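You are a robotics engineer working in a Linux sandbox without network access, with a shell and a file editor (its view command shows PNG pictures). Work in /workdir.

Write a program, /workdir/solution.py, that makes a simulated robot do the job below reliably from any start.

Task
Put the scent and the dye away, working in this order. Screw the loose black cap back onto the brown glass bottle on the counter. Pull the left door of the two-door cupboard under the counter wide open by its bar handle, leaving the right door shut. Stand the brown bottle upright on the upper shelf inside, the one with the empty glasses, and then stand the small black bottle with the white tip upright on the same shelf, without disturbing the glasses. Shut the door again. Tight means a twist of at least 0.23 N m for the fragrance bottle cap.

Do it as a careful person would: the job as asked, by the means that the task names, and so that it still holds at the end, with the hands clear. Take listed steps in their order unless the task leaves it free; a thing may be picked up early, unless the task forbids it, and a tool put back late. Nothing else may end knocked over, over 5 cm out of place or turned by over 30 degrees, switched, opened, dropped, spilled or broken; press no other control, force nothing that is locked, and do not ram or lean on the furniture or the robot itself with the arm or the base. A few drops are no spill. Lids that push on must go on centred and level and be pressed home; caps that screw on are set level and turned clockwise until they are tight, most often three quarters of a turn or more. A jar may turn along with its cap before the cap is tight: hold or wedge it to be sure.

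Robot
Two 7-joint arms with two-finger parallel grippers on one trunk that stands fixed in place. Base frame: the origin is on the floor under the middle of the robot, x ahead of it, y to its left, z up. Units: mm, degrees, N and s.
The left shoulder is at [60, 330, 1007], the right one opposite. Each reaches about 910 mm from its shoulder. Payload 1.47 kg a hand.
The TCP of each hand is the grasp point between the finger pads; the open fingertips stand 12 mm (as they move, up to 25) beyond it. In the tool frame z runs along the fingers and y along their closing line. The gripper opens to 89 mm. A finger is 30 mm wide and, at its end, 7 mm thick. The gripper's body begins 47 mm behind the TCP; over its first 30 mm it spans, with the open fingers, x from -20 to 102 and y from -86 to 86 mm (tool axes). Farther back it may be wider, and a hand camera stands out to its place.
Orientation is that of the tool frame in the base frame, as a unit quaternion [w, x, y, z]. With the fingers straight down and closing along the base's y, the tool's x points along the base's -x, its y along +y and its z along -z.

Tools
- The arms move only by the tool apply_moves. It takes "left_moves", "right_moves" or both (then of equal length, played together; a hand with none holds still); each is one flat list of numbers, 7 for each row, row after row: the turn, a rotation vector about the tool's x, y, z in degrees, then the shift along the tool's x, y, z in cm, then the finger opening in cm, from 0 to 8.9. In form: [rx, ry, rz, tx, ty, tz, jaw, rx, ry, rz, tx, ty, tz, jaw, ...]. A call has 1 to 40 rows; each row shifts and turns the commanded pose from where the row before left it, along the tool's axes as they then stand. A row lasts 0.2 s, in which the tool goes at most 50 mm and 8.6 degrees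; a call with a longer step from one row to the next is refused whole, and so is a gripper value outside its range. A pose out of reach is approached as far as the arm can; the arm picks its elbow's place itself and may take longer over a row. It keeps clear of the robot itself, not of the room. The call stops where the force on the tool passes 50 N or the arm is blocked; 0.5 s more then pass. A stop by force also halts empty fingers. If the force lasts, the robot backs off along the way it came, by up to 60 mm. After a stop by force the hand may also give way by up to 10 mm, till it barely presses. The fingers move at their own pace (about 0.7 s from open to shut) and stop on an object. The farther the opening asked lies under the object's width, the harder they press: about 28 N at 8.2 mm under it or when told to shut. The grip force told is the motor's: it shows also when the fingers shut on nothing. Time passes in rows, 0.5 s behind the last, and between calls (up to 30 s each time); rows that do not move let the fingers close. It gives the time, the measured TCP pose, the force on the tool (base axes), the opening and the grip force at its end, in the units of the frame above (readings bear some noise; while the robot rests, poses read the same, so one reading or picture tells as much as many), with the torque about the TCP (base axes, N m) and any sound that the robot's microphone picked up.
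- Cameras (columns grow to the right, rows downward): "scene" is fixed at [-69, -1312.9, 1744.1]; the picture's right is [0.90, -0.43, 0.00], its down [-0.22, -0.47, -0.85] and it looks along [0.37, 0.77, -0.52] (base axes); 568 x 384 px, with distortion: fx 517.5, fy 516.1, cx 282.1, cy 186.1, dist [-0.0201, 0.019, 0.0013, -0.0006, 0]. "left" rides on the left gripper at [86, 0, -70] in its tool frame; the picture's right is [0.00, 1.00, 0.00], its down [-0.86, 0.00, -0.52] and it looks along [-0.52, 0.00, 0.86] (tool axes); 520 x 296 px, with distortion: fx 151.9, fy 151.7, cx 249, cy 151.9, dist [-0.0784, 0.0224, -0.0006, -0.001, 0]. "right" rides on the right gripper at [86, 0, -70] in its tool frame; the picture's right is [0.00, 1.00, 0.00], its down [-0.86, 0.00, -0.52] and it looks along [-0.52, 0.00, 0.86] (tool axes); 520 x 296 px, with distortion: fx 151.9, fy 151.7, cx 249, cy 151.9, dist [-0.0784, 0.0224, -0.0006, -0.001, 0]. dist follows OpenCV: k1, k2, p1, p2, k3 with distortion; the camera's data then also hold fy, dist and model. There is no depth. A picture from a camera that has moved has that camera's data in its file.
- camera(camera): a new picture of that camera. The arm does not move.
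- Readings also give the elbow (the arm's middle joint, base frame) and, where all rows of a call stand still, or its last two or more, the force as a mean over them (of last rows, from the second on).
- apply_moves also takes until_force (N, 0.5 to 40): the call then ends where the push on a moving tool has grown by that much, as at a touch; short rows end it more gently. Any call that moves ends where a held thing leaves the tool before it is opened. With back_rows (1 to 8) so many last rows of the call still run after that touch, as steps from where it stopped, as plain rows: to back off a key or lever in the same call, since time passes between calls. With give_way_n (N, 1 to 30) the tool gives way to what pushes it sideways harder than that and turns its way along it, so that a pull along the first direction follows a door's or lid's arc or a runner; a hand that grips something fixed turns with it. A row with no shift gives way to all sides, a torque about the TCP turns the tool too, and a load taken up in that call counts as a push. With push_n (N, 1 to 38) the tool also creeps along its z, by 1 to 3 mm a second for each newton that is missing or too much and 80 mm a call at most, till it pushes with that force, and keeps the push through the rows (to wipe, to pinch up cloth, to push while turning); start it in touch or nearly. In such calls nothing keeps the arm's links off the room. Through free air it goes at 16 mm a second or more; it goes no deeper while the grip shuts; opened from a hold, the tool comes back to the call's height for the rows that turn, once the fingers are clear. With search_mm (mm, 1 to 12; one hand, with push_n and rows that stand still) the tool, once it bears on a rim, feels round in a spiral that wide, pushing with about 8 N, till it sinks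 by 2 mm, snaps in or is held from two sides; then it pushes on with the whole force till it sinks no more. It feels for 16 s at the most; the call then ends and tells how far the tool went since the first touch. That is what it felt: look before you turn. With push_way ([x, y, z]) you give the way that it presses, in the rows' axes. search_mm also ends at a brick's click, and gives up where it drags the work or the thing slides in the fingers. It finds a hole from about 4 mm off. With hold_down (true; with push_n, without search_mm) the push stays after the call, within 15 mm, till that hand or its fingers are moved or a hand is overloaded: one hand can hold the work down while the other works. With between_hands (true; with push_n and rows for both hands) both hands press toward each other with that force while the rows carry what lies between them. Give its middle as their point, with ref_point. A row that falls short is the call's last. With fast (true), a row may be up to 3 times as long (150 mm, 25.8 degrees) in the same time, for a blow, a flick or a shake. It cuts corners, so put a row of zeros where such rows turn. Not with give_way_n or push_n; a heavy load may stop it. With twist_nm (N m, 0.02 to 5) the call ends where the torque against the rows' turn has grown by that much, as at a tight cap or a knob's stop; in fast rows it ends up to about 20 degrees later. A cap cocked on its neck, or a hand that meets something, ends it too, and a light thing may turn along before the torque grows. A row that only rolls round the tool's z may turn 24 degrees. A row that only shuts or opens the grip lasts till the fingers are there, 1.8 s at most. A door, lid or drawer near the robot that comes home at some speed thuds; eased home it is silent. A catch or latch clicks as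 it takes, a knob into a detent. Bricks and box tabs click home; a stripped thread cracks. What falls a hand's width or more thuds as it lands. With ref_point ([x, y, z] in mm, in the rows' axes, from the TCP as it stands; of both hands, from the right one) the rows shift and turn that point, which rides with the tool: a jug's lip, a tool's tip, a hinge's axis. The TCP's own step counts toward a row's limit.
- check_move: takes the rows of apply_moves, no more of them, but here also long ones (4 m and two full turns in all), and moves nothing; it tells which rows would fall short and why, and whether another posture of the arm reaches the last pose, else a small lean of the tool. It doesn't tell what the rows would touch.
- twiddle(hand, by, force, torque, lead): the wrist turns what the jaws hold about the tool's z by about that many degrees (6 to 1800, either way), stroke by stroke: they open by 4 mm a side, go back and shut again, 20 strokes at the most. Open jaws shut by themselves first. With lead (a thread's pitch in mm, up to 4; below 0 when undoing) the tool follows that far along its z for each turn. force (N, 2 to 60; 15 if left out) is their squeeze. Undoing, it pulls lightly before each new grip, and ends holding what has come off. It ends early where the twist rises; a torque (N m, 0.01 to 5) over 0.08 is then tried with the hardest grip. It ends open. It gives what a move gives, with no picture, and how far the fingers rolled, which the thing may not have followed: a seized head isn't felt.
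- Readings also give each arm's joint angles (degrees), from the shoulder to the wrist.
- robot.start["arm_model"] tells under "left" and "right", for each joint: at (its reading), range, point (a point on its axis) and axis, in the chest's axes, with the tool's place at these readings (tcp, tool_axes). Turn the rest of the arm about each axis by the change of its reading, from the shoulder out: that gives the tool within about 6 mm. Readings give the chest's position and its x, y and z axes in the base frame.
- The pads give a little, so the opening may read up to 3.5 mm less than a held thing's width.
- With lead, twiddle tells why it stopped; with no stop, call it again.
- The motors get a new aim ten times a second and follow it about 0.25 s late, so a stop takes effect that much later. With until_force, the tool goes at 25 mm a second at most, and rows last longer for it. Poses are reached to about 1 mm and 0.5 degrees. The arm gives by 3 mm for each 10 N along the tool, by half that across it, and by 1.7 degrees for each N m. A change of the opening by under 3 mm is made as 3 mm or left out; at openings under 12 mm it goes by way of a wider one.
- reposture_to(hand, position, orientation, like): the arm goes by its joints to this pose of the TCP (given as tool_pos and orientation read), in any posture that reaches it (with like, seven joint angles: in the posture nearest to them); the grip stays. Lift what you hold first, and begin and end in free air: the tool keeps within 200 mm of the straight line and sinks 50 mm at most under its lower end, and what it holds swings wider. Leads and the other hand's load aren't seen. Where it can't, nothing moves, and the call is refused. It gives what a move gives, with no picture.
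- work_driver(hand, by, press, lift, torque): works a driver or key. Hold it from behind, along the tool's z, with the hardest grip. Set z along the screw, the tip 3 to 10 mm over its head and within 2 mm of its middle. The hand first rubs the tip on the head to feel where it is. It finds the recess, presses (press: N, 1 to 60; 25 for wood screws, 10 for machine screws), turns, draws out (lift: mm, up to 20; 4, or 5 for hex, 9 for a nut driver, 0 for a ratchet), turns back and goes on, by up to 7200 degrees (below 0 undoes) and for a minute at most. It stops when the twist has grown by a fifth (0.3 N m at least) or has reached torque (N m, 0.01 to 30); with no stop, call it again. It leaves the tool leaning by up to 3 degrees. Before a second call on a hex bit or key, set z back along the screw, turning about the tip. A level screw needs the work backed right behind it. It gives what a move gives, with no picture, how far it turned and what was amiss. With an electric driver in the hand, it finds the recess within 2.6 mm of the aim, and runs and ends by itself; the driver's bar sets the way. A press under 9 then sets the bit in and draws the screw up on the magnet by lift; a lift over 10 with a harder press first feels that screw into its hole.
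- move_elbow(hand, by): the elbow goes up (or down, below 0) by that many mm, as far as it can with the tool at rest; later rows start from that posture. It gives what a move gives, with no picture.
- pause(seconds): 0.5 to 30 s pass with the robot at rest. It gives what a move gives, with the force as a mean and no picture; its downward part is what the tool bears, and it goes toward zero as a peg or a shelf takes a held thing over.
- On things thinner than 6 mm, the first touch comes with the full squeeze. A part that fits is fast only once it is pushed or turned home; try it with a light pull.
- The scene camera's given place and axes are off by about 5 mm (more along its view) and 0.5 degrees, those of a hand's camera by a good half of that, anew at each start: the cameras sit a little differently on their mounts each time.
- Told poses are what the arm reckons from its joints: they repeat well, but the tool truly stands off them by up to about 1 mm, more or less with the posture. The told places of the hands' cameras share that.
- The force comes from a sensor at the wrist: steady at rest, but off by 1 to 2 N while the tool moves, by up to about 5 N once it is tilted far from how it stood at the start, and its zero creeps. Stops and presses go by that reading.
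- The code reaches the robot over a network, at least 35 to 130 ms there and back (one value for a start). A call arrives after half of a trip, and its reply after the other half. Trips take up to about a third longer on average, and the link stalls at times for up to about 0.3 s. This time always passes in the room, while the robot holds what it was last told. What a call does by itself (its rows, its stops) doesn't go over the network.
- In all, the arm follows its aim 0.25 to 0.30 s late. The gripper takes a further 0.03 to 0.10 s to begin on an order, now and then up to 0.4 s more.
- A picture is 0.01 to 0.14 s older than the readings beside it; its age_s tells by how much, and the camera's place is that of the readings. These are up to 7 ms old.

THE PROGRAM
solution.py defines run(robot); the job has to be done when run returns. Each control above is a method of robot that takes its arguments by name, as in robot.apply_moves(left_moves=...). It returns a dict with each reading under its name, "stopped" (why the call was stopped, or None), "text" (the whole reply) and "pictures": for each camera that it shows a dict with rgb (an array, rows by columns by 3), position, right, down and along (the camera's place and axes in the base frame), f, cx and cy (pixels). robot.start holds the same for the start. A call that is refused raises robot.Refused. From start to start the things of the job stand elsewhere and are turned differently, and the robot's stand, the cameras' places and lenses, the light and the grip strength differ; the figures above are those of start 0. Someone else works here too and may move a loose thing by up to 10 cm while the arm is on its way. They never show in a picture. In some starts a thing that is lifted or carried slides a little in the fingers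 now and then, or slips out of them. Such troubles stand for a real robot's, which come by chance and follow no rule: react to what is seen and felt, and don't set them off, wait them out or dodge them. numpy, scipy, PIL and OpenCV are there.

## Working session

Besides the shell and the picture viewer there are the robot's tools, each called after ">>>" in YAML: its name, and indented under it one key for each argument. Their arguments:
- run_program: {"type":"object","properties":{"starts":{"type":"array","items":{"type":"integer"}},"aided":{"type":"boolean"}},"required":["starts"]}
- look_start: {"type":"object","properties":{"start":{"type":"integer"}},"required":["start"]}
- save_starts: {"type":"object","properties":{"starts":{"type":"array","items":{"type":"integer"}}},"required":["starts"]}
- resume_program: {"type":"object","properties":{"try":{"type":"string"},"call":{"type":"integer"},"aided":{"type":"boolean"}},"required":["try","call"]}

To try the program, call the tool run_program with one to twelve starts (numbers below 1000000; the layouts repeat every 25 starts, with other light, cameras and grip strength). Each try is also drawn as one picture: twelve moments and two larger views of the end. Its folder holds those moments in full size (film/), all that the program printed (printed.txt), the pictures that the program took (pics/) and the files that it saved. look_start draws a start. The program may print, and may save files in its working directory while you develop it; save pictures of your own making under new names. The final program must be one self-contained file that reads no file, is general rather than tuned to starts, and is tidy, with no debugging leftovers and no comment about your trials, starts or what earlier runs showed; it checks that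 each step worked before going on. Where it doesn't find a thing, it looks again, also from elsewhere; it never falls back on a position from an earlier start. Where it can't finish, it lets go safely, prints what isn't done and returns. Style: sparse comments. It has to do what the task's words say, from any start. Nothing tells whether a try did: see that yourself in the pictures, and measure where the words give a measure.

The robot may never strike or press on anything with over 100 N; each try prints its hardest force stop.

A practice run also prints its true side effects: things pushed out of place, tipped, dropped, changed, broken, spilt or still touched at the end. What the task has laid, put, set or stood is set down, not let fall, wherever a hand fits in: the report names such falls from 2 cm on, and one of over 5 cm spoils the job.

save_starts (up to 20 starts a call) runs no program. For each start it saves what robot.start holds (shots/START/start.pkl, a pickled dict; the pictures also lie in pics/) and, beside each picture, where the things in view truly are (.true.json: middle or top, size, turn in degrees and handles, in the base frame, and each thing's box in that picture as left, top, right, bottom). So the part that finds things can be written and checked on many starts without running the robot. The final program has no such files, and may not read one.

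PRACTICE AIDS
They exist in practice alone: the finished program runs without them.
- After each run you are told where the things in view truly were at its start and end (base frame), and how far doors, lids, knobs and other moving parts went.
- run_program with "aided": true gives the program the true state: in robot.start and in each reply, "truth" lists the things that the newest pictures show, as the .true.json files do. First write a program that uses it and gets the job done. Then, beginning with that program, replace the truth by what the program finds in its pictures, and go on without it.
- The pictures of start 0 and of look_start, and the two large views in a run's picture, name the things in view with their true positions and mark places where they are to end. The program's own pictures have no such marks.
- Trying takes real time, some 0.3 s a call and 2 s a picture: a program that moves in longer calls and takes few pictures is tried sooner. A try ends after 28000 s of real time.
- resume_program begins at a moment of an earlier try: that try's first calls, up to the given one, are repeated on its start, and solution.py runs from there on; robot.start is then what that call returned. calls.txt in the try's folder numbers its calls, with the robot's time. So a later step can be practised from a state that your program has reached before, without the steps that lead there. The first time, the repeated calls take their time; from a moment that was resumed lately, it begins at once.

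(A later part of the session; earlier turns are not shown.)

```bash
cd /workdir; cat dev/src/b_plan.py dev/src/c_body.py; cat dev/dbg.py
```

```text
RNG = np.random.default_rng(1)
SEED_RANGE = np.radians([[-110, -60, -110, 30, -170, -80, -160], [110, 90, 110, 160, 170, 140, 160]])
JOINT_WEIGHT = np.array([1.5, 1.5, 1.2, 1.2, .8, .8, .5])
HOVER, CARRY, ARCHES = TOP + 165, 24., (0, TOP + 220, TOP + 450)


def hardship(arm, q, gaps):
    """Penalty terms per posture for nearness to things, to joint limits and to singularities."""
    return np.exp(-np.c_[gaps / (25, 15, 12), arm.slack(q) / 12, arm.agility(q) / .05]) * (1.5, 1, 1, 1, 2)


def drive(spaces, P, R, q):
    """Take each posture along its tool path; gives the numbers, joints and hardship of those that stay clear."""
    arm = spaces[0].arm
    rows, Q, worst = np.arange(len(q)), q[:, None], np.zeros((len(q), 5))
    for t, space in enumerate(spaces):
        q, miss = arm.solve(Q[:, -1], P[rows, t], R[rows, t], 5)
        gaps = space.gaps(q)
        ok = (miss < 1) & (arm.slack(q) > 3) & (np.abs(q - Q[:, -1]).max(1) < .7) & (gaps.min(1) > 0)
        worst = np.maximum(worst, hardship(arm, q, gaps))
        rows, Q, worst = rows[ok], np.concatenate([Q, q[:, None]], 1)[ok], worst[ok]
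        if not len(rows):
            break
    return rows, Q[:, 1:], worst.sum(1)


def stacked(paths):
    return np.array([[p for p, _ in path] for path in paths]), np.array([[R for _, R in path] for path in paths])


def leads(p0, R0, p1, R1, height):
    """Tool paths from the poses p0, R0 to p1, R1 that arch toward the height and are steep at the lower end."""
    f, p0, p1 = np.linspace(0, 1, 19)[1:, None], p0[:, None], p1[:, None]
    share = f + f * (1 - f) * np.clip((p0 - p1)[..., 2:] / 300, -1, 1) * (height > 0)
    share = share * share * (3 - 2 * share)
    arch = 3 * f * (1 - f) * ((1 - f) * np.maximum(height - p0[..., 2:], 0) + f * np.maximum(height - p1[..., 2:], 0))
    turns = Rotation.from_matrix(R1 @ np.swapaxes(R0, 1, 2)).as_rotvec()[:, None] * share
    return (p0 + (p1 - p0) * np.where(UP, f * f * (3 - 2 * f), share) + arch * UP,
            Rotation.from_rotvec(turns.reshape(-1, 3)).as_matrix().reshape(len(p1), -1, 3, 3) @ R0[:, None])


def onward_cost(spaces, paths, q, travel):
    """For each posture, the hardship of lifting off, going to its path and along it, if no other posture is needed."""
    (p0, R0), (P, R) = travel.arm.poses(q), stacked(paths)
    X, M = leads(p0 + CARRY * UP, R0, P[:, 0], R[:, 0], ARCHES[1])
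    rows, _, costs = drive([travel] * X.shape[1] + spaces, np.hstack([X, P]), np.hstack([M, R]), q)
    cost = np.full(len(q), np.inf)
    cost[rows] = costs
    return cost


def options(spaces, paths, extra, near, travel, tries=2400, keep=240):
    """Rank ways to run one of the tool paths (lists of poses, one space for each pose) from the posture near.

    Gives (cost, path number, joints along it, tool poses that lead there or None), cheapest first."""
    arm = spaces[0].arm
    P, R = stacked(paths)
    extra = np.broadcast_to(extra, len(paths))
    alive = np.flatnonzero(np.linalg.norm(P - 247 * R[..., 2] - arm.shoulder, axis=2).max(1) < 725)
    for t, space in enumerate(spaces):
        if len(alive):
            alive = alive[space.hand_gap(P[alive, t], R[alive, t]) > 0]
    if not len(alive):
        return []
    found = []

    def effort(q):
        return .15 * np.linalg.norm((q - near) * JOINT_WEIGHT, axis=-1)

    def add(q, which, surcharge, lead):
        rows, Q, cost = drive(spaces, P[which], R[which], q)
        found.extend((c + effort(way[0]) + extra[which[i]] + surcharge[i], which[i], way, lead(i))
                     for c, i, way in zip(cost, rows, Q))

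    which = np.resize(RNG.permutation(alive), min(tries, 60 * len(alive)))
    q, miss = arm.solve(RNG.uniform(*SEED_RANGE, (len(which), 7)), P[which, 0], R[which, 0], 18, 1e-3)
    ok = (miss < 3) & (arm.slack(q) > 3)
    q, which = q[ok], which[ok]
    if len(q):
        gaps = spaces[0].gaps(q)
        guess = hardship(arm, q, gaps).sum(1) + effort(q) + extra[which] + RNG.uniform(0, .7, len(q))
        order = [i for i in np.argsort(guess) if gaps[i].min() > 0]
        for first in range(0, len(order), keep):
            part = order[first:first + keep]
            add(q[part], which[part], np.full(len(part), 3. if travel.load else 1.), lambda i: None)
            if len(found) > keep // 3:
                break

    promise = extra + 20 + RNG.uniform(0, .5, len(paths))
    for cost, i, _, _ in found:
        promise[i] = min(promise[i], cost)
    which = alive[np.argsort(promise[alive])[:keep // 2]]
    for number, height in enumerate(ARCHES):
        X, M = leads(*arm.poses(near), P[which, 0], R[which, 0], height)
        rows, Q, cost = drive([travel] * X.shape[1], X, M, np.tile(near, (len(which), 1)))
        if len(rows):
            surcharge = .3 * cost + number * (.7 if travel.load else .1)
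            add(Q[:, -1], which[rows], surcharge, lambda i: list(zip(X[rows[i]], M[rows[i]])))
            which = np.delete(which, rows[cost < 1.5])
        if not len(which):
            break
    return sorted(found, key=lambda option: option[0])


def rehearse(space, q, poses):
    """The joints with which the arm runs along the poses from the posture q, or None if it would not stay clear."""
    arm, path = space.arm, [q]
    for p, R in spaced([[part[0] for part in arm.poses(q)]] + list(poses), 20, 6):
        q, miss = arm.solve(path[-1], p, R, 4)
        if miss[0] > 2:
            return None
        path.append(q[0])
    gaps = space.gaps(np.array(path))
    return path if (gaps > np.minimum(gaps[0] - 2, 0)).all() else None


def line(q0, q1, step=.05):
    return np.linspace(q0, q1, int(np.linalg.norm((q1 - q0) * JOINT_WEIGHT) / step) + 2)


def route(space, q0, q1, lean=28.):
    """A clear joint path from q0 to q1 that keeps a load upright, or None (two random trees, then short cuts)."""
    arm, load = space.arm, space.load
    ends = np.array([q0, q1])
    end_gaps = space.gaps(ends)
    if load:
        lean = max(lean, load.lean(arm.poses(ends)[1]).max() + 3)

    def apart(a, b):
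        return np.linalg.norm((a[:, None] - b) * JOINT_WEIGHT, axis=2)

    def clear(q):
        need = np.minimum(wanted, (np.minimum(end_gaps, wanted) - 2 + 40 * apart(q, ends)[..., None]).min(1))
        ok = (space.gaps(q) > need).all(1) & (arm.slack(q) > min(2, arm.slack(ends).min() - .5))
        return ok & (load.lean(arm.poses(q)[1]) < lean) if load else ok

    def levelled(q):
        p, R = arm.poses(q)
        return arm.solve(q, p, load.levelled(R), 4, 1e-2)[0]

    def grown(tree, goals):
        nearest = apart(goals, tree[0]).argmin(1)
        way = goals - tree[0][nearest]
        way *= .06 / np.maximum(np.linalg.norm(way * JOINT_WEIGHT, axis=1, keepdims=True), .36)
        steps = tree[0][nearest, None] + way[:, None] * np.arange(1, 7)[:, None]
        free = np.cumprod(clear(steps.reshape(-1, 7)).reshape(-1, 6), 1).sum(1)
        return np.vstack([tree[0], steps[free > 1, free[free > 1] - 1]]), np.r_[tree[1], nearest[free > 1]]

    def branch(tree, i):
        return [tree[0][i]] + (branch(tree, tree[1][i]) if i else [])

    def shortened(path):
        for _ in range(60):
            i, j = np.sort(RNG.choice(len(path), 2, replace=False))
            cut = line(path[i], path[j])
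            if len(cut) < j - i and clear(cut).all():
                path = np.vstack([path[:i], cut, path[j + 1:]])
        return path

    for wanted, rounds in ((22, 14), (10, 30)):
        trees, tried = [(ends[:1], [0]), (ends[1:], [0])], set()
        for _ in range(rounds):
            distance = apart(trees[0][0], trees[1][0])
            pairs = [(i, distance[i].argmin()) for i in np.argsort(distance.min(1))]
            for i, j in [pair for pair in pairs if pair not in tried][:3]:
                tried.add((i, j))
                if clear(line(trees[0][0][i], trees[1][0][j])).all():
                    stops = branch(trees[0], i)[::-1] + branch(trees[1], j)
                    return shortened(np.vstack([q0] + [line(a, b)[1:] for a, b in zip(stops, stops[1:])]))
            nodes = np.vstack([tree[0] for tree in trees])
            goals = nodes[RNG.integers(len(nodes), size=30)]
            goals += RNG.normal(0, .5, (30, 7)) * RNG.uniform(.2, 1.3, (30, 1))
            trees = [grown(tree, levelled(goals) if load else goals) for tree in trees]
    return None


class Body:
    """The robot's two arms: readings, moves and pictures."""

    def __init__(self, robot):
        self.robot, self.now = robot, robot.start
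        chest = np.array(self.now['chest position'], float)
        self.arms = {hand: Arm(self.now['arm_model'][hand], chest) for hand in HANDS}
        self.jaw = {hand: min(self.width(hand), 89.) for hand in HANDS}

    def call(self, tool, **arguments):
        try:
            self.now = getattr(self.robot, tool)(**arguments)
        except self.robot.Refused as refusal:
            raise Trouble(f'{tool} was refused ({refusal})')
        return self.now['stopped']

    def pose(self, hand):
        w, x, y, z = self.now[hand + '_orientation']
        return np.array(self.now[hand + '_tool_pos'], float), Rotation.from_quat([x, y, z, w]).as_matrix()

    def joints(self, hand):
        return np.radians(self.now[hand + '_joint angles'])

    def force(self, hand):
        return np.array(self.now[hand + '_force'], float)

    def torque(self, hand):
        return np.array(self.now[hand + '_wrist_torque'], float)

    def width(self, hand):
        return self.now[hand + '_gripper_width']

    def reached(self, hand, place, within=5.):
        return np.linalg.norm(self.pose(hand)[0] - place) < within

    def rows(self, hand, rows, **feel):
        """Play rows of turn (degrees) and shift (mm) in the tool's axes; gives why it stopped, if it did."""
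        rows = np.array(rows, float)
        rows = np.c_[rows[:, :3], rows[:, 3:] / 10, np.full(len(rows), self.jaw[hand] / 10)]
        for first in range(0, len(rows), 40):
            if self.call('apply_moves', **{hand + '_moves': rows[first:first + 40].ravel().tolist()}, **feel):
                break
        return self.now['stopped']

    def move(self, hand, poses, step=30., turn=7., aimed=None, **feel):
        """Go along the poses; aimed is the pose last asked for, where a force holds the tool off it."""
        way = [aimed or self.pose(hand)]
        way += spaced(way + list(poses), step, turn)
        return self.rows(hand, [[*Rotation.from_matrix(R0.T @ R1).as_rotvec(degrees=True), *(R0.T @ (p1 - p0))]
                                for (p0, R0), (p1, R1) in zip(way, way[1:])], **feel)

    def shift(self, hand, by, step=30., **feel):
        p, R = self.pose(hand)
        return self.move(hand, [(p + by, R)], step, **feel)

    def grip(self, hand, jaw):
        self.jaw[hand] = float(np.clip(jaw, 0, 89))
        self.rows(hand, np.zeros((1, 6)))
        return self.width(hand)

    def rest(self, seconds=.5):
        self.call('pause', seconds=seconds)

    def follow(self, hand, path, space):
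        """Run along a joint path, by rows where the posture stays near, else by the joints; False if it strays."""
        arm = self.arms[hand]
        P, R = arm.poses(path)
        needed = np.minimum(space.gaps(path), 20) - 6
        at = 0
        while at < len(path) - 1 or np.abs(self.joints(hand) - path[-1]).max() > np.radians(4):
            q, ahead = self.joints(hand), []
            for i in range(at + 1, len(path))[:16]:
                q, miss = arm.solve(q, P[i], R[i], 3)
                if miss[0] > 1 or np.abs(q - path[i]).max() > np.radians(9) or arm.agility(q)[0] < .04:
                    break
                ahead.append(q[0])
            clear = (space.gaps(np.array(ahead)) > needed[at + 1:][:len(ahead)]).all(1) if ahead else []
            count = np.argmin(np.r_[clear, 0])
            if count > 2 or 0 < count == len(path) - 1 - at:
                stopped = self.move(hand, zip(P[at + 1:at + 1 + count], R[at + 1:]), 45, 8)
                at += count
            else:
                last = at == len(path) - 1
                near = np.abs(path[at + 1:] - self.joints(hand)).max(1) < np.radians(13)
                at = min(at + max(np.argmin(np.r_[near, 0]), 1), len(path) - 1)
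                x, y, z, w = Rotation.from_matrix(R[at]).as_quat()
                try:
                    stopped = self.call('reposture_to', hand=hand, position=P[at].tolist(), orientation=[w, x, y, z],
                                        like=np.degrees(path[at]).tolist())
                except Trouble:
                    return False
                if last and not stopped:
                    break
            if stopped:
                raise Trouble(f'the {hand} arm was stopped ({stopped})')
            if np.abs(self.joints(hand) - path[at]).max() > np.radians(20) or not self.reached(hand, P[at], 15):
                return False
        return True


import pickle, time
np.set_printoptions(precision=1, suppress=True, linewidth=220)
def extra_text(r): return [l for l in r['text'].split('\n') if l and not l.startswith(('left_','right_','chest','time_s','right joints','left joints'))]
_call = Body.call
def _logged(self, tool, **k):
    t = time.time()
    self.n = getattr(self, 'n', 0) + 1
    try:
        out = _call(self, tool, **k)
    except Trouble as e:
        print('   #', self.n, tool, 'REFUSED', e); raise
    r = self.now
    h = k.get('hand') or ('left' if 'left_moves' in k else 'right' if 'right_moves' in k else getattr(self, 'lasthand', 'right'))
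    self.lasthand = h
    kk = {a: b for a, b in k.items() if a not in ('left_moves', 'right_moves', 'hand', 'position', 'orientation', 'like')}
    n = len(k.get(h + '_moves', [])) // 7
    dev = ' dev %.1f' % np.abs(np.array(k['like']) - r[h + '_joint angles']).max() if 'like' in k else ''
    if VERBOSE: print(f"   #{self.n} t{r['time_s']} {tool[:6]} {h[0]}{n or ''} {kk or ''}{dev} p{r[h+'_tool_pos']} F{r[h+'_force']} T{r[h+'_wrist_torque']} w{r[h+'_gripper_width']}/{r[h+'_grip_force']:.0f}", (r['stopped'] or '')[:70], *[l[:150] for l in extra_text(r) if l != r['stopped']][:3])
    return out
Body.call = _logged
VERBOSE = True
def truth(b, cam='scene', key='fragr'):
    b.n = getattr(b, 'n', 0) + 1
    r = b.robot.camera(camera=cam)
    print('   truth', [(t['name'][:5] + t['name'][-3:], t['centre'], t.get('yaw'), t.get('tilt')) for t in r.get('truth', []) if key in t['name']])
    return {t['name']: t for t in r.get('truth', [])}
def settle(b, h, pose, n=2):
    for k in range(n):
        if np.linalg.norm(b.pose(h)[0] - pose[0]) > .15: b.move(h, [pose], 20)
def meet(a, c):
    A = np.array([a[1][:2, 1], c[1][:2, 1]])
    return np.linalg.solve(A, [A[0] @ a[0][:2], A[1] @ c[0][:2]])
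_look, _approach, _survey, _down, _view = Job.look, Job.approach, Job.survey, Job.set_down, Job.view
def _places(self): return {n: f.round(1)[:2].tolist() for n, f in self.things.items()}
def _look2(self, hand, wanted, again=True):
    try: return _look(self, hand, wanted, again)
    finally: print('   look', self.body.n, wanted, _places(self))
def _survey2(self, pictures=None):
    try: return _survey(self, pictures)
    finally: print('   survey', self.cupboard and (self.cupboard.hinge, round(float(self.cupboard.yaw), 1)), _places(self))
def _approach2(self, plans, purpose):
    p = _approach(self, plans, purpose)
    print(f'  > {p.hand} {purpose} n{len(plans)} cost {p.cost:.1f} lead {bool(p.lead)} tag {np.round(p.tag) if p.tag is not None else ""} q {np.degrees(p.joints[0]).round()} dev {np.degrees(np.abs(self.body.joints(p.hand) - p.joints[0]).max()):.1f}')
    return p
_fit = View.fit_outline
def _fit2(self, shape, *a):
    x, share = _fit(self, shape, *a)
    print('   fit', shape, x, round(float(share), 2))
    return x, share
View.fit_outline = _fit2
def _view2(self, camera, pictures=None):
    if not pictures:
        self.body.n = getattr(self.body, 'n', 0) + 1
        r = self.body.robot.camera(camera=camera); pictures = r['pictures']
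        short = {'lemon fragrance bottle': 'B', 'fragrance bottle cap': 'C', 'dye bottle': 'D'}
        if 'truth' in r: print('    true', camera[0], *[f"{short[t['name']]}{[int(x) for x in t['centre']]}/{t.get('tilt')}" for t in r['truth'] if t['name'] in short])
    return _view(self, camera, pictures)
Job.look, Job.approach, Job.survey, Job.view = _look2, _approach2, _survey2, _view2
_run = run
def run(robot):
    import sys, io
    class Tee:
        def __init__(s): s.log = open('log.txt', 'w'); s.out = sys.stdout; s.buf = ''
        def write(s, t):
            s.log.write(t); s.log.flush(); s.buf += t
            while '\n' in s.buf:
                l, s.buf = s.buf.split('\n', 1)
                if not l.startswith('  '): s.out.write(l + '\n')
        def flush(s): s.out.flush()
    sys.stdout = Tee()
    short = {'lemon fragrance bottle': 'B', 'fragrance bottle cap': 'C', 'dye bottle': 'D'}
    if 'truth' in robot.start: print('    true 0', *[f"{short[t['name']]}{[int(x) for x in t['centre']]}/{t.get('tilt')}" for t in robot.start['truth'] if t['name'] in short])
    _run(robot)
MODEL = {'left': {'at': [51.9, -19.96, -15.7, 94.14, -5.48, 105.12, -144.34], 'range': [[-175.0, 175.0], [-116.0, 118.0], [-175.0, 175.0], [-3.0, 181.0], [-175.0, 175.0], [-95.0, 178.0], [-175.0, 175.0]], 'point': [[60.0, 330.0, 0.0], [60.0, 330.0, 0.0], [-1.7, 408.7, 275.4], [38.8, 380.1, 292.6], [295.5, 205.0, 456.2], [295.5, 205.0, 456.2], [357.1, 160.7, 359.1]], 'axis': [[0.0, 0.0, -1.0], [0.787, 0.617, 0.0], [0.2107, -0.2687, -0.9399], [0.6007, 0.7941, -0.0924], [-0.7844, 0.5631, -0.26], [0.5832, 0.8123, -0.0002], [0.0009, -0.0004, 1.0]], 'slides': [False, False, False, False, False, False, False], 'tcp': [357.0, 160.7, 209.3], 'tool_axes': [[-1.0, 0.0003, 0.0009], [0.0003, 1.0, 0.0004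], [-0.0009, 0.0004, -1.0]]}, 'right': {'at': [65.69, -24.05, -24.82, 95.97, -10.21, 105.78, -140.08], 'range': [[-175.0, 175.0], [-116.0, 118.0], [-175.0, 175.0], [-3.0, 181.0], [-175.0, 175.0], [-95.0, 178.0], [-175.0, 175.0]], 'point': [[60.0, -330.0, 0.0], [60.0, -330.0, 0.0], [10.8, -438.8, 267.6], [48.8, -408.2, 287.0], [294.2, -220.5, 453.9], [294.2, -220.5, 453.9], [352.5, -171.6, 356.9]], 'axis': [[0.0, 0.0, 1.0], [-0.9113, 0.4117, 0.0], [-0.1678, -0.3714, 0.9132], [-0.6694, 0.723, 0.171], [0.7373, 0.618, 0.273], [-0.6425, 0.7663, 0.0005], [0.0005, 0.0011, -1.0]], 'slides': [False, False, False, False, False, False, False], 'tcp': [352.6, -171.4, 207.1], 'tool_axes': [[-1.0, -0.001, -0.0005], [-0.001, 1.0, 0.0011], [0.0005, 0.0011, -1.0]]}}
def resumed(robot):
    if 'arm_model' not in robot.start: robot.start['arm_model'] = MODEL
    return Body(robot)
```

```bash
cd /workdir; cat dev/src/a_model.py
```

```text
"""Cap the scent bottle, open the cupboard, shelve scent and dye, shut the door (mm, degrees, N)."""
from collections import namedtuple

import cv2
import numpy as np
from scipy import ndimage, optimize
from scipy.sparse.csgraph import dijkstra
from scipy.spatial.transform import Rotation

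HANDS = ('left', 'right')
UP = np.array([0., 0., 1.])

# Furniture measures. Cupboard frame: origin under the left door's hinge, u inward, v to the left.
TOP, SHELF, DECK = 910., 520., 740.
TOP_U, TOP_V, TOP_THICK = (-40., 588.), (-790., 510.), 40.
DOOR_WIDTH, DOOR_THICK = 385., 19.
BAR_U, BAR_V, RIGHT_BAR_V, BAR_Z = -38., -349., -422., (660., 832.)
DECK_X, DECK_Y = (-130., 161.), (-455., 455.)

# Radius and height of the things and of their parts, and the balls (height, radius) that stand for them when held.
SIZE = {'bottle': (23.5, 104.), 'dye': (14., 95.), 'cap': (14., 18.)}
BULK = {'bottle': [(23.5, 70), (14, 104)], 'dye': [(14, 63), (10, 92)], 'cap': [(14, 18)]}
BALLS = {'bottle': [(28, 25), (55, 25), (88, 17)], 'dye': [(18, 15), (40, 15), (62, 15), (84, 12)], 'cap': [(12, 9)]}

# Arm hull as capsules: link, both ends from the shoulder with all joints at zero, radius.
HULL = [(0, (0, 0, -240), (0, 0, 0), 52), (0, (0, 50, 0), (0, 50, 0), 52),
        (1, (0, 80, 0), (0, 80, 125), 50), (1, (0, 40, 125), (0, 0, 125), 52), (1, (0, 0, 165), (0, 0, 200), 50),
        (2, (25, 20, 245), (52, 28, 293), 50), (2, (52, -15, 293), (52, -15, 293), 48),
        (3, (52, -62, 293), (-25, -60, 395), 46), (3, (-25, 0, 380), (-25, 0, 480), 47),
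        (4, (-25, 0, 520), (-25, -55, 600), 42), (4, (-25, -52, 635), (-25, -52, 635), 41),
        (5, (-25, 0, 635), (-25, 32, 635), 42), (5, (-63, 22, 637), (-101, 0, 635), 44),
        (5, (-101, 0, 668), (-101, 0, 700), 42), (6, (-101, 0, 735), (-101, 0, 735), 44)]
PALM = [(0, y, -118, 37) for y in (-20, 20)] + [(0, y, -88, 32) for y in (-24, 0, 24)] + \
       [(x, y, -59, 13) for x in (-10, 10) for y in (-36, -12, 12, 36)] + \
       [(-42, y, z, 16) for y in (-8, 8) for z in (-113, -90)] + [(92, 0, -78, 19), (68, 0, -98, 10), (50, 0, -111, 10)]
ARM_MARGIN, PALM_MARGIN = 10., 3.
TIGHTEST_ELBOW, TIGHTEST_WRIST = 166., -84.  # folded farther, the arm shifts its posture by itself


class Trouble(Exception):
    """A step did not work out."""


def rot_z(angle):
    a = np.radians(np.asarray(angle, float))
    c, s, o = np.cos(a), np.sin(a), np.zeros_like(a)
    return np.stack([c, -s, o, s, c, o, o, o, o + 1], -1).reshape(a.shape + (3, 3))


def aim(yaw, pitch, roll=0.):
    """Tool axes pointing along yaw, pitch below level; the camera is on top at roll 0."""
    c, s = np.cos(np.radians(pitch)), np.sin(np.radians(pitch))
    return rot_z(yaw) @ np.array([[s, 0, c], [0, -1, 0], [c, 0, -s]]) @ rot_z(roll)


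def bearing(v):
    return np.degrees(np.arctan2(v[1], v[0]))


def turn_between(R0, R1):
    """Rotation vectors (base axes, radians) that take R0 to R1."""
    E = R1 @ np.swapaxes(R0, -1, -2)
    v = np.stack([E[..., 2, 1] - E[..., 1, 2], E[..., 0, 2] - E[..., 2, 0], E[..., 1, 0] - E[..., 0, 1]], -1) / 2
    s = np.linalg.norm(v, axis=-1, keepdims=True)
    return v * np.arctan2(s, (np.trace(E, axis1=-2, axis2=-1)[..., None] - 1) / 2) / np.maximum(s, 1e-12)


def between(a, b, n):
    """n poses from just after pose a up to pose b."""
    w = Rotation.from_matrix(b[1] @ a[1].T).as_rotvec()
    return [(a[0] + (b[0] - a[0]) * f, Rotation.from_rotvec(w * f).as_matrix() @ a[1]) for f in np.arange(1, n + 1) / n]


def spaced(poses, step, turn):
    """Poses along the given ones, from after the first on, with steps no longer than given."""
    out = []
    for a, b in zip(poses, poses[1:]):
        out += between(a, b, int(span(a, b, step, turn)) + 1)
    return out


def span(a, b, step, turn):
    return max(np.linalg.norm(b[0] - a[0]) / step, np.degrees(Rotation.from_matrix(b[1] @ a[1].T).magnitude()) / turn)


def thinned(poses):
    """The poses after the first, without those that one row can skip."""
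    out = poses[:1]
    for pose, after in zip(poses[1:], poses[2:]):
        if span(out[-1], after, 45, 7) >= 1:
            out.append(pose)
    return out[1:] + poses[-1:]


def tip_reach(jaw):
    """How far the fingertips stand beyond the TCP."""
    return np.sqrt(55. ** 2 - ((jaw - 18) / 2) ** 2) - 30


def finger_balls(jaw):
    tip, half = tip_reach(jaw), jaw / 2
    side = [(x, half + dy, tip - dz, 7) for x in (-8, 8) for dy, dz in ((3, 7), (4, 19), (6, 31))]
    side += [(0, half + 13, tip - 46, 13), (0, half + 28, tip - 62, 13), (0, half / 2 + 36, -74, 12)]
    return np.array(side + [(x, -y, z, r) for x, y, z, r in side])


def block(centre, yaw, half, z, radius=0., handle=False):
    """An upright box with rounded sides. The fingers may touch a handle."""
    return centre[0], centre[1], np.cos(np.radians(yaw)), np.sin(np.radians(yaw)), *half, *z, radius, handle


def post(foot, radius, height, handle=False):
    return block(foot, 0, (0, 0), (foot[2], foot[2] + height), radius, handle)


def distance_to(X, blocks):
    x, y, z = np.ascontiguousarray(np.moveaxis(X, -1, 0), np.float32)
    best = np.full(x.shape, 1e8, np.float32)
    for cx, cy, c, s, hx, hy, z0, z1, radius, _ in np.array(blocks, np.float32):
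        dx, dy = x - cx, y - cy
        a, b = np.maximum(np.abs(dx * c + dy * s) - hx, 0), np.maximum(np.abs(dy * c - dx * s) - hy, 0)
        flat = np.maximum(np.sqrt(a * a + b * b) - radius, 0)
        best = np.minimum(best, flat ** 2 + np.maximum(np.maximum(z0 - z, z - z1), 0) ** 2)
    return np.sqrt(best)


class Cupboard:
    """The counter with its cupboard, placed by the left door's hinge and its inward direction."""

    def __init__(self, x, y, yaw):
        self.hinge, self.yaw = np.array([x, y, 0.]), yaw

    def at(self, u, v, z, door=0.):
        return self.hinge + np.stack(np.broadcast_arrays(u, v, z), -1) @ rot_z(self.yaw - door).T

    def local(self, p):
        return (p - self.hinge) @ rot_z(self.yaw)

    def bears(self, p, margin):
        u, v, _ = self.local(p)
        return TOP_U[0] + margin < u < TOP_U[1] - margin and TOP_V[0] + margin < v < TOP_V[1] - margin

    def box(self, u, v, z, door=0., handle=False):
        return block(self.at(np.mean(u), np.mean(v), 0, door), self.yaw - door,
                     (np.ptp(u) / 2, np.ptp(v) / 2), z, 0., handle)

    def door_blocks(self, door, touch=()):
        return [self.box((0, DOOR_THICK), (-DOOR_WIDTH, 0), (150, 868), door, 'door' in touch),
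                self.box((BAR_U - 6, 0), (BAR_V - 6, BAR_V + 6), BAR_Z, door, 'bar' in touch)]

    def blocks(self):
        """All that stands fixed: furniture, glasses, walls and the robot's platform."""
        return [self.box(TOP_U, TOP_V, (TOP - TOP_THICK - 2, TOP)),
                self.box((DOOR_THICK, 590), (-20, 515), (0, 870)), self.box((-44, 20), (50, 515), (0, 830)),
                self.box((0, 590), (-785, -DOOR_WIDTH), (0, 870)),
                self.box((BAR_U - 6, 0), (RIGHT_BAR_V - 6, RIGHT_BAR_V + 6), BAR_Z),
                self.box((30, 590), (-400, 0), (0, SHELF)), self.box((20, 590), (-400, 0), (848, 870)),
                self.box((215, 590), (-400, 0), (SHELF, SHELF + 100)),
                self.box((590, 900), (-2000, 900), (0, 2500)), self.box((-2000, 900), (515, 900), (0, 2500)),
                self.box((330, 590), TOP_V, (1230, 1650)), self.box((-2000, 900), (-2000, -1100), (0, 1050)),
                block((np.mean(DECK_X), 0), 0, (np.ptp(DECK_X) / 2, DECK_Y[1]), (665, DECK + 5), 8),
                post((0, 0, 0), 110, 700), post((-100, 0, DECK), 45, 1000)]

    def widest(self, gap):
        """How far the door opens before it comes within gap of the robot's platform."""
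        for door in np.arange(0, 94.1, .25):
            edge = self.at(np.array([0, DOOR_THICK, BAR_U - 6]), np.array([-DOOR_WIDTH, -DOOR_WIDTH, BAR_V]), 0, door)
            if ((edge[:, 0] < DECK_X[1] + gap) & (np.abs(edge[:, 1]) < DECK_Y[1] + gap)).any():
                break
        return door


class Arm:
    """Batch kinematics (joints in radians) and hull of one arm."""

    def __init__(self, model, chest):
        P, A = np.array(model['point'], float), np.array(model['axis'], float)
        A /= np.linalg.norm(A, axis=1)[:, None]
        tcp, T = np.array(model['tcp'], float), np.array(model['tool_axes'], float).T
        for i in range(7):
            R = Rotation.from_rotvec(-np.radians(model['at'][i]) * A[i]).as_matrix()
            P[i + 1:], A[i + 1:] = (P[i + 1:] - P[i]) @ R.T + P[i], A[i + 1:] @ R.T
            tcp, T = R @ (tcp - P[i]) + P[i], R @ T
        self.points, self.axes = np.vstack([P, tcp]) + chest, A
        self.tool = Rotation.from_matrix(T).as_matrix()
        self.skew = np.array([np.cross(np.eye(3), a) for a in A])
        self.low, self.high = np.radians(np.array(model['range']).T)
        self.high[3], self.low[5] = np.radians([TIGHTEST_ELBOW, TIGHTEST_WRIST])
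        self.shoulder = self.points[0]
        self.hull = [[] for _ in range(7)]
        for link, a, b, r in HULL:
            for x in np.linspace(a, b, int(np.ceil(np.linalg.norm(np.subtract(a, b)) / r)) + 1):
                self.hull[link].append([*(x + self.shoulder - self.points[link]), r + ARM_MARGIN])

    def frames(self, q):
        q = np.atleast_2d(q)
        o, R = np.empty((len(q), 8, 3)), np.empty((len(q), 8, 3, 3))
        M, x = np.eye(3), self.shoulder
        for i, K in enumerate(self.skew):
            a = q[:, i, None, None]
            M = M @ (np.eye(3) + np.sin(a) * K + (1 - np.cos(a)) * (K @ K))
            o[:, i], R[:, i] = x, M
            x = x + M @ (self.points[i + 1] - self.points[i])
        o[:, 7], R[:, 7] = x, M @ self.tool
        return o, R

    def poses(self, q):
        o, R = self.frames(q)
        return o[:, 7], R[:, 7]

    def jacobian(self, q):
        o, R = self.frames(q)
        w = np.einsum('nijk,ik->nij', R[:, :7], self.axes)
        return o[:, 7], R[:, 7], np.concatenate([np.cross(w, o[:, 7:] - o[:, :7]) / 300, w], 2)

    def solve(self, q, p, R, rounds, damping=1e-4):
        """Least joint motion to the poses, as the arm itself moves; gives joints and the miss in mm."""
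        q = np.atleast_2d(q)
        for i in range(rounds + 1):
            x, M, J = self.jacobian(q)
            miss = np.concatenate([(p - x) / 300, turn_between(M, R)], 1)
            if i == rounds or np.abs(miss).max() < 2e-4:
                return q, np.linalg.norm(miss, axis=1) * 300
            d = (J @ np.linalg.solve(np.swapaxes(J, 1, 2) @ J + damping * np.eye(6), miss[..., None]))[..., 0]
            q = np.clip(q + d / np.maximum(1, np.abs(d).max(1, keepdims=True) / .6), self.low, self.high)

    def agility(self, q):
        J = self.jacobian(q)[2]
        return np.sqrt(np.abs(np.linalg.eigvalsh(np.swapaxes(J, 1, 2) @ J)[:, 0]))

    def slack(self, q):
        return np.degrees(np.minimum(q - self.low, self.high - q).min(-1))


class Space:
    """One arm with its jaw opening and load among blocks and the other arm's balls."""

    def __init__(self, arm, jaw, blocks, other=None, load=None):
        self.arm, self.other, self.load = arm, other, load
        self.fixed, self.handles = [b for b in blocks if not b[-1]], [b for b in blocks if b[-1]]
        fingers = finger_balls(jaw)
        self.hand = np.vstack([np.array(PALM) + (0, 0, 0, PALM_MARGIN), fingers] + ([load.balls()] if load else []))
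        self.parts = [np.array(h) for h in arm.hull] + [self.hand]
        self.link = np.concatenate([[i] * len(part) for i, part in enumerate(self.parts)])
        self.radius = np.concatenate([part[:, 3] for part in self.parts])
        self.first_palm = len(self.link) - len(self.hand)
        self.first_finger = self.first_palm + len(PALM)

    def centres(self, q):
        o, R = self.arm.frames(q)
        return np.concatenate([o[:, i, None] + part[:, :3] @ np.swapaxes(R[:, i], 1, 2)
                               for i, part in enumerate(self.parts)], 1)

    def balls(self, q):
        return np.c_[self.centres(q)[0], self.radius]

    def outer_gaps(self, X, first):
        """Gaps of the balls from number first on, with centres X, to all that is not this arm."""
        d = distance_to(X, self.fixed)
        if self.handles:
            n = self.first_finger - first
            d[:, :n] = np.minimum(d[:, :n], distance_to(X[:, :n], self.handles))
        if self.other is not None:
            B = self.other.astype(np.float32)
            flat = X.reshape(-1, 3).astype(np.float32)
            near = ((flat > (B[:, :3] - B[:, 3:]).min(0) - 130) & (flat < (B[:, :3] + B[:, 3:]).max(0) + 130)).all(1)
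            x = flat[near]
            square = (x * x).sum(1)[:, None] - 2 * x @ B[:, :3].T + (B[:, :3] ** 2).sum(1)
            apart = np.full(len(flat), 1e3, np.float32)
            apart[near] = (np.sqrt(np.abs(square)) - B[:, 3]).min(1)
            d = np.minimum(d, apart.reshape(d.shape))
        return d - self.radius[first:]

    def hand_gap(self, p, R):
        return self.outer_gaps(p[:, None] + self.hand[:, :3] @ np.swapaxes(R, 1, 2), self.first_palm).min(1)

    def gaps(self, q):
        """Smallest gap of links, palm and fingers with load, for each posture."""
        X = self.centres(q)
        first = np.argmax(self.link == 1)
        d = self.outer_gaps(X[:, first:], first)
        out = np.minimum.reduceat(d, [0, self.first_palm - first, self.first_finger - first], 1)
        X = X.astype(np.float32)
        pairs = [(self.link == link, link - 3, ARM_MARGIN) for link in range(4, 8)]
        for a, below, spare in pairs + [(self.link >= 5, 0, -2 * ARM_MARGIN)]:
            b = self.link <= below
            A, B = X[:, a], X[:, b]
            square = (A * A).sum(2)[:, :, None] - 2 * A @ np.swapaxes(B, 1, 2) + (B * B).sum(2)[:, None]
            own = (np.sqrt(np.abs(square)) - self.radius[a, None] - self.radius[b]).min((1, 2))
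            out[:, 0] = np.minimum(out[:, 0], own + spare)
        return out


class Load:
    """A held thing: its foot and up direction in the tool's axes, now and as gripped, and the camera's error on it."""

    def __init__(self, name, foot, up):
        self.name, self.foot, self.up = name, foot, up
        self.gripped, self.seen_off = (foot, up), None

    def balls(self):
        return np.array([[*(self.foot + self.up * z), r] for z, r in BALLS[self.name]])

    def lean(self, R):
        return np.degrees(np.arccos(np.clip((R @ self.up)[..., 2], -1, 1)))

    def levelled(self, R, share=1.):
        """The tool's axes R, turned to hold the thing upright."""
        axis = np.cross(R @ self.up, UP)
        axis *= (share * np.radians(self.lean(R)) / np.maximum(np.linalg.norm(axis, axis=-1), 1e-9))[..., None]
        return Rotation.from_rotvec(axis).as_matrix() @ R

    def slid(self, slips):
        """Feet and up directions after slips: the top goes down, toward the hand and across, and tilts with that."""
        down, back, across, tilt = slips.T[..., None]
        foot, up = self.gripped
        toward, angle = np.cross((0, 1, 0), up), np.radians(back + tilt)
        ups = np.cos(angle) * up + np.sin(angle) * toward
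        return foot + (80 - down) * up + back * toward + across * (0, 1, 0) - 80 * ups, ups
```

```bash
cd /workdir; grep -n "" runs/056_start317/log.txt | sed -n '1,5p' | cut -c1-400; grep -E "^#1(5[0-9]|6[0-9]|7[0-2])" runs/056_start317/log.txt | cut -c1-420; cat runs/056_start317/printed.txt | tail
```

```text
1:   survey (array([ 630.6, -391.5,    0. ]), -44.9) {'bottle': [436.7, -823.6], 'dye': [669.5, -642.5], 'cap': [407.1, -733.1]}
2:   #1 t4.4 apply_ l7  p[313.1, 158.9, 1206.4] F[0.0, -0.3, -0.3] T[0.05, 0.01, 0.01] w88.8/0 
3:   #2 t6.5 apply_ l7  p[309.6, 369.4, 1247.2] F[0.0, -0.3, 0.0] T[0.04, 0.0, 0.01] w88.8/0 
4:  > left to park the left hand n297 cost 0.3 lead True tag  q [  18.  -33.  -14.   97.   -8.  115. -127.] dev 1.1
5:   #3 t10.0 apply_ r9  p[308.4, -683.4, 1157.6] F[0.2, -0.1, 0.3] T[0.01, 0.02, -0.01] w76.0/0 
Done.
```

```bash
cd /workdir; awk '/#14[0-9] /{f=1} f' runs/056_start317/log.txt | cut -c1-330 | head -70
```

```text
   #140 t277.1 apply_ r3  p[448.0, -612.0, 593.9] F[0.2, -0.1, 0.1] T[0.01, 0.03, -0.03] w75.5/0 
   fit bottle [ 4.  -2.1 -2.8] 0.49
   #142 t278.9 apply_ r4  p[412.7, -506.2, 622.7] F[0.2, 0.1, 0.0] T[-0.01, 0.03, -0.03] w75.5/0 
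   #143 t298.7 apply_ r16  p[432.7, -433.4, 703.2] F[0.1, -0.2, -0.2] T[-0.01, 0.01, -0.01] w57.5/0 
   #144 t299.8 repost r  dev 0.6 p[433.8, -420.4, 716.4] F[0.2, -0.2, -0.2] T[-0.01, 0.02, -0.01] w57.5/0 
   #145 t303.7 apply_ r16  p[493.0, -400.1, 897.0] F[0.0, 0.3, -0.2] T[-0.03, -0.01, -0.03] w57.5/0 
   #146 t305.6 apply_ r6  p[507.8, -411.7, 995.0] F[0.2, 0.0, -0.3] T[-0.02, -0.01, -0.03] w57.5/0 
   #147 t306.6 repost r  dev 2.8 p[547.1, -397.1, 1070.0] F[0.2, 0.0, -0.4] T[-0.06, -0.03, -0.03] w57.5/0 
   #148 t310.5 apply_ r16  p[643.2, -468.3, 1093.2] F[0.1, 0.2, -0.1] T[-0.01, 0.02, -0.03] w57.5/0 
   #149 t311.5 repost r  dev 4.0 p[659.1, -489.5, 1088.1] F[0.4, -0.3, -0.2] T[-0.01, 0.02, -0.04] w57.5/0 
   #150 t314.6 apply_ r12  p[669.6, -572.6, 1074.8] F[0.3, 0.1, 0.0] T[0.0, 0.05, -0.04] w57.5/0 
   #151 t315.5 repost r  dev 3.5 p[670.2, -573.0, 1074.7] F[0.3, -0.2, -0.3] T[-0.02, 0.03, -0.03] w57.5/0 
   #152 t316.4 apply_ r1  p[669.7, -572.5, 1074.6] F[0.4, 0.0, -0.2] T[-0.02, 0.03, -0.05] w57.5/0 
  > right to the dye n231 cost 4.6 lead False tag 28 q [ -59.   72.  103.   96. -134.  119.   93.] dev 3.6
   fit dye [-0.8  2.4  0.9] 0.45
   look 153 dye {'dye': [682.4, -634.2], 'bottle': [467.8, -670.3]}
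   #154 t318.5 apply_ r3  p[665.9, -566.0, 985.5] F[0.1, 0.0, 0.0] T[0.01, 0.03, -0.01] w57.5/0 
   fit dye [-1.1  1.3  1. ] 0.47
   look 155 dye {'dye': [681.9, -635.8], 'bottle': [467.8, -670.3]}
   #156 t320.9 apply_ r4  p[682.6, -635.1, 948.4] F[0.3, 0.5, -0.1] T[-0.03, 0.04, -0.04] w57.5/0 
   #157 t322.1 apply_ r1  p[682.4, -635.6, 948.4] F[0.3, 0.2, -0.1] T[-0.02, 0.03, -0.04] w26.5/26 
   fit dye [1.9 1.9 4.1] 0.45
   #159 t323.8 apply_ r3  p[682.4, -635.5, 972.5] F[0.3, 0.1, -0.7] T[-0.05, 0.03, -0.04] w26.5/25 
   fit dye [-1.  -0.   0.2  1. ] 0.51
   #161 t327.5 apply_ r6  p[546.4, -538.9, 1064.7] F[0.5, -0.2, -0.3] T[0.01, 0.05, -0.07] w26.5/25 
   #162 t329.4 apply_ r6  p[456.7, -475.6, 965.9] F[0.2, 0.0, -0.2] T[0.02, 0.04, -0.02] w26.5/24 
   #163 t333.1 apply_ r11  p[449.6, -467.2, 599.2] F[0.3, 0.0, -0.2] T[0.01, 0.05, -0.04] w26.5/25 
  > right to set the dye down n13 cost 3.9 lead True tag [ 523. -615.  520.] q [ -63.   86.   45.  137. -156.  111.  149.] dev 1.9
   fit dye [-1.8  1.3 -0.2  1. ] 0.51
   #165 t336.1 apply_ r5  p[523.1, -613.1, 588.1] F[0.1, 0.2, -0.4] T[-0.02, 0.03, -0.03] w26.5/25 
   #166 t338.9 apply_ r13 {'until_force': 4.0} p[515.1, -610.9, 587.5] F[0.4, -0.2, -0.5] T[0.0, 0.03, -0.04] w26.5/24 stopped in row 6 (right hand): the arm was blocked (forearm on somethi the right forearm leant on something, up to 70 N hardest press of base, trunk or arm so far: 70 N stops so far: 1
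   fit dye [-1.   1.  -0.4  1.5] 0.51
   #168 t341.3 apply_ r1  p[515.8, -612.0, 586.9] F[0.1, 0.0, -0.3] T[-0.02, 0.02, -0.02] w58.5/0  hardest press of base, trunk or arm so far: 70 N stops so far: 1
   #169 t342.6 apply_ r3  p[487.4, -556.6, 619.9] F[0.1, -0.2, -0.2] T[-0.01, 0.01, -0.01] w58.5/0  hardest press of base, trunk or arm so far: 70 N stops so far: 1
   fit dye [-3.1 -0.8 -5. ] 0.26
   #171 t344.6 apply_ r4  p[448.6, -469.3, 617.6] F[0.2, 0.1, 0.0] T[0.0, 0.03, -0.03] w58.5/0  hardest press of base, trunk or arm so far: 70 N stops so far: 1
   #172 t350.6 apply_ r11  p[456.2, -453.1, 968.7] F[0.5, -0.1, -0.2] T[-0.02, 0.03, -0.04] w0.0/19  hardest press of base, trunk or arm so far: 70 N stops so far: 1
   #173 t353.7 apply_ r12  p[494.7, -345.2, 1027.0] F[0.4, -0.2, -0.3] T[0.01, 0.05, -0.03] w0.0/19  hardest press of base, trunk or arm so far: 70 N stops so far: 1
   #174 t357.2 apply_ r14  p[543.3, -216.6, 851.4] F[0.6, 0.1, 0.0] T[-0.01, 0.06, -0.05] w0.0/18  hardest press of base, trunk or arm so far: 70 N stops so far: 1
  > right to the door n141 cost 1.5 lead True tag [ -30.    0.  180.   50.   15. -200.] q [-21.  75.  86.  83. -79. 128.  -6.] dev 2.8
   #175 t358.0 apply_ r1  p[542.4, -217.0, 850.6] F[0.4, 0.0, -0.3] T[-0.02, 0.08, -0.04] w0.0/19  hardest press of base, trunk or arm so far: 70 N stops so far: 1
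   #176 t365.9 apply_ r36  p[467.2, -502.7, 789.7] F[0.2, 0.1, -0.1] T[-0.01, 0.04, -0.03] w0.0/19  heard: click hardest press of base, trunk or arm so far: 70 N stops so far: 1
   #177 t367.8 apply_ r11 {'until_force': 10.0} p[472.1, -513.2, 790.4] F[-0.8, 1.1, -0.4] T[-0.08, 0.01, -0.03] w0.0/19 stopped in row 6 (right hand): the force on the tool changed by as muc hardest press of base, trunk or arm so far: 70 N stops so far: 1
   #178 t369.2 apply_ r3  p[449.4, -429.9, 813.4] F[0.0, 0.0, -0.1] T[-0.01, 0.02, -0.01] w0.0/19  hardest press of base, trunk or arm so far: 70 N stops so far: 1
Done.
```

```bash
cd /workdir; cat dev/t15.py; echo ------; cat dev/t16.py; echo -----; cat dev/e16.py; echo ----; cat dev/off.py; ls runs/056_start317 runs/056_start317/pics | head -80
```

```text
exec(open('dev/off.py').read())
d,cup,th,arms=layout(17); a=arms['right']; print(cup.hinge,cup.yaw)
q0=np.radians([3.6, 19.5, 3.7, 133.7, 66.9, -58.3, -26.5]); q1=np.radians([23.2, 77.7, -6.3, 130.1, 57.4, -78.0, 29.0])
sp=Space(a,46,[]); print(a.poses(q1)[0])
for door in (86.2,87.5):
    bl=cup.blocks()+cup.door_blocks(door)
    X=sp.centres(q1); dd=np.array([distance_to(X,[b])[0]-sp.radius for b in bl])[:,8:]
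    for k in np.argsort(dd.min(1))[:4]:
        i=dd[k].argmin(); print(door,'block',k,'link',sp.link[8+i],'gap',dd[k,i].round(1),'ball',cup.local(X[0,8+i]).round(),sp.radius[8+i])
(p0,),(R0,)=a.poses(q0); (p1,),(R1,)=a.poses(q1)
for h in ARCHES:
    X,M=leads(p0[None],R0[None],p1[None],R1[None],h); q=q0
    for p,R in zip(X[0],M[0]): q,miss=a.solve(q,p,R,5)
    print(h,np.degrees(q).round(1),miss, Space(a,46,cup.blocks()+cup.door_blocks(87.7)).gaps(q))
------
import sys,re,glob,numpy as np
lo=np.array([-175,-116,-175,-3,-175,-95,-175.]); hi=np.array([175,118,175,181,175,178,175.])
R=[]
for f in sorted(glob.glob(''+sys.argv[1]+'')):
    for l in open(f):
        m=re.match(r"  > (\w+) (.*?) n\d+ cost ([\d.-]+) lead (\w+) tag .* q \[(.*)\] dev ([\d.]+)",l)
        if m:
            q=np.array(m[5].split(),float); s=np.minimum(q-lo,hi-q); R.append((m[4]=='True',float(m[6]),s.min(),s.argmin(),m[2],q,f,m[1]))
L=[r for r in R if r[0]]; print(len(R),len(L))
for a,b in ((0,8),(8,12),(12,16),(16,20),(20,25),(25,35),(35,60),(60,200)):
    d=np.array([r[1] for r in L if a<=r[2]<b])
    if len(d): print(a,b,len(d),np.percentile(d,(50,75,90,100)).round(1))
for r in sorted(L,key=lambda r:-r[1])[:8]: print(r[1],r[2],r[3],r[4],r[5],r[6][5:-8],r[7])
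-----
def run(robot):
    b = resumed(robot); a = b.arms['right']; h = 'right'
    global VERBOSE; VERBOSE = False
    q1 = np.radians([23.2, 77.7, -6.3, 130.1, 57.4, -78.0, 29.0]); (p1,), (R1,) = a.poses(q1); p1[2] = 640
    p0, R0 = b.pose(h); X, M = leads(p0[None], R0[None], p1[None], R1[None], ARCHES[1])
    cup = Cupboard(638, -384, -45); sp = Space(a, 46, cup.blocks() + cup.door_blocks(86.2)); bare = Space(a, 46, [])
    free = b.joints(h)
    for p, R in zip(X[0], M[0]):
        pred = b.joints(h)
        for x, m in between(b.pose(h), (p, R), 4): pred = a.solve(pred, x, m, 5)[0][0]; free = a.solve(free, x, m, 5)[0][0]
        if sp.gaps(pred)[0, 0] < -3: print('would hit'); break
        b.move(h, [(p, R)], 45); q = b.joints(h)
        print(p.round(), np.degrees(q).round(), 'step dev', np.degrees(q - pred).round(1)[[0, 2, 5]], 'sum', np.degrees(np.abs(q - free).max()).round(1), 'gap', sp.gaps(q)[0, 0].round(), 'self', bare.gaps(q)[0, 0].round(), 'agil', a.agility(q).round(3).item())
----
import pickle, json, time, sys, glob
for f in sorted(glob.glob('dev/src/[a-z]_*.py')): exec(open(f).read())
np.set_printoptions(precision=1,suppress=True,linewidth=200)
def layout(s):
    d=pickle.load(open(f'shots/{s}/start.pkl','rb')); T={}
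    for c in ['scene','right','left']:
        for t in json.load(open(f'shots/{s}/pics/000_{c}.true.json'))['things']: T.setdefault(t['name'],t)
    door=T['left wax counter cupboard door']; piv=np.array(door['pivot']); h=np.array(door['handles'][0])
    yaw=round((bearing(h-piv)-bearing([BAR_U,BAR_V])+180)%360-180)
    cup=Cupboard(piv[0],piv[1],yaw)
    th={'bottle':np.r_[T['lemon fragrance bottle']['centre'][:2],TOP],'dye':np.r_[T['dye bottle']['centre'][:2],TOP],'cap':cup.at(87,-399,TOP)}
    arms={h:Arm(d['arm_model'][h],np.array(d['chest position'])) for h in HANDS}
    return d,cup,th,arms

def start_views(d,arms):
    balls=np.vstack([Space(arms[h],d[h+'_gripper_width'],[]).balls(np.radians(d[h+'_joint angles'])) for h in HANDS])
    for h in HANDS:
        p,R=arms[h].poses(np.radians(d[h+'_joint angles'])); balls=np.vstack([balls]+[[*(p[0]+R[0]@(0,y,-64)),24] for y in range(-40,41,10)])
    return [View(d['pictures'][c],balls) for c in ('scene','left','right')]

from PIL import Image
CAM_AXES=np.array([[0,1,0],[-.856,0,-.517],[-.517,0,.856]])
def runview(path,jaw=76):
    d=json.load(open(path+'.json')); d['rgb']=np.array(Image.open(path+'.png').convert('RGB'))
    if 'scene' in path: return View(d,[])
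    A=np.array([d['right'],d['down'],d['along']]); R=A.T@CAM_AXES; p=np.array(d['position'])-R@(86,0,-70)
    own=np.vstack([np.array(PALM)+(0,0,0,3),finger_balls(jaw),[(0,y,-64,24) for y in range(-40,41,10)]])
    return View(d,np.c_[p+own[:,:3]@R.T,own[:,3]])
runs/056_start317:
calls.txt
film
film.png
log.txt
pics
printed.txt
solution.py

runs/056_start317/pics:
000_left.json
000_left.png
000_right.json
000_right.png
000_scene.json
000_scene.png
007_right.json
007_right.png
009_right.json
009_right.png
012_right.json
012_right.png
016_right.json
016_right.png
018_right.json
018_right.png
021_right.json
021_right.png
023_right.json
023_right.png
027_right.json
027_right.png
032_right.json
032_right.png
044_right.json
044_right.png
046_right.json
046_right.png
058_right.json
058_right.png
077_right.json
077_right.png
081_right.json
081_right.png
083_right.json
083_right.png
106_right.json
106_right.png
108_right.json
108_right.png
111_right.json
111_right.png
124_right.json
124_right.png
152_right.json
152_right.png
155_right.json
155_right.png
157_right.json
157_right.png
160_right.json
160_right.png
162_right.json
162_right.png
166_right.json
166_right.png
169_right.json
169_right.png
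172_right.json
172_right.png
187_right.json
187_right.png
189_right.json
189_right.png
192_right.json
192_right.png
194_right.json
194_right.png
199_right.json
199_right.png
```

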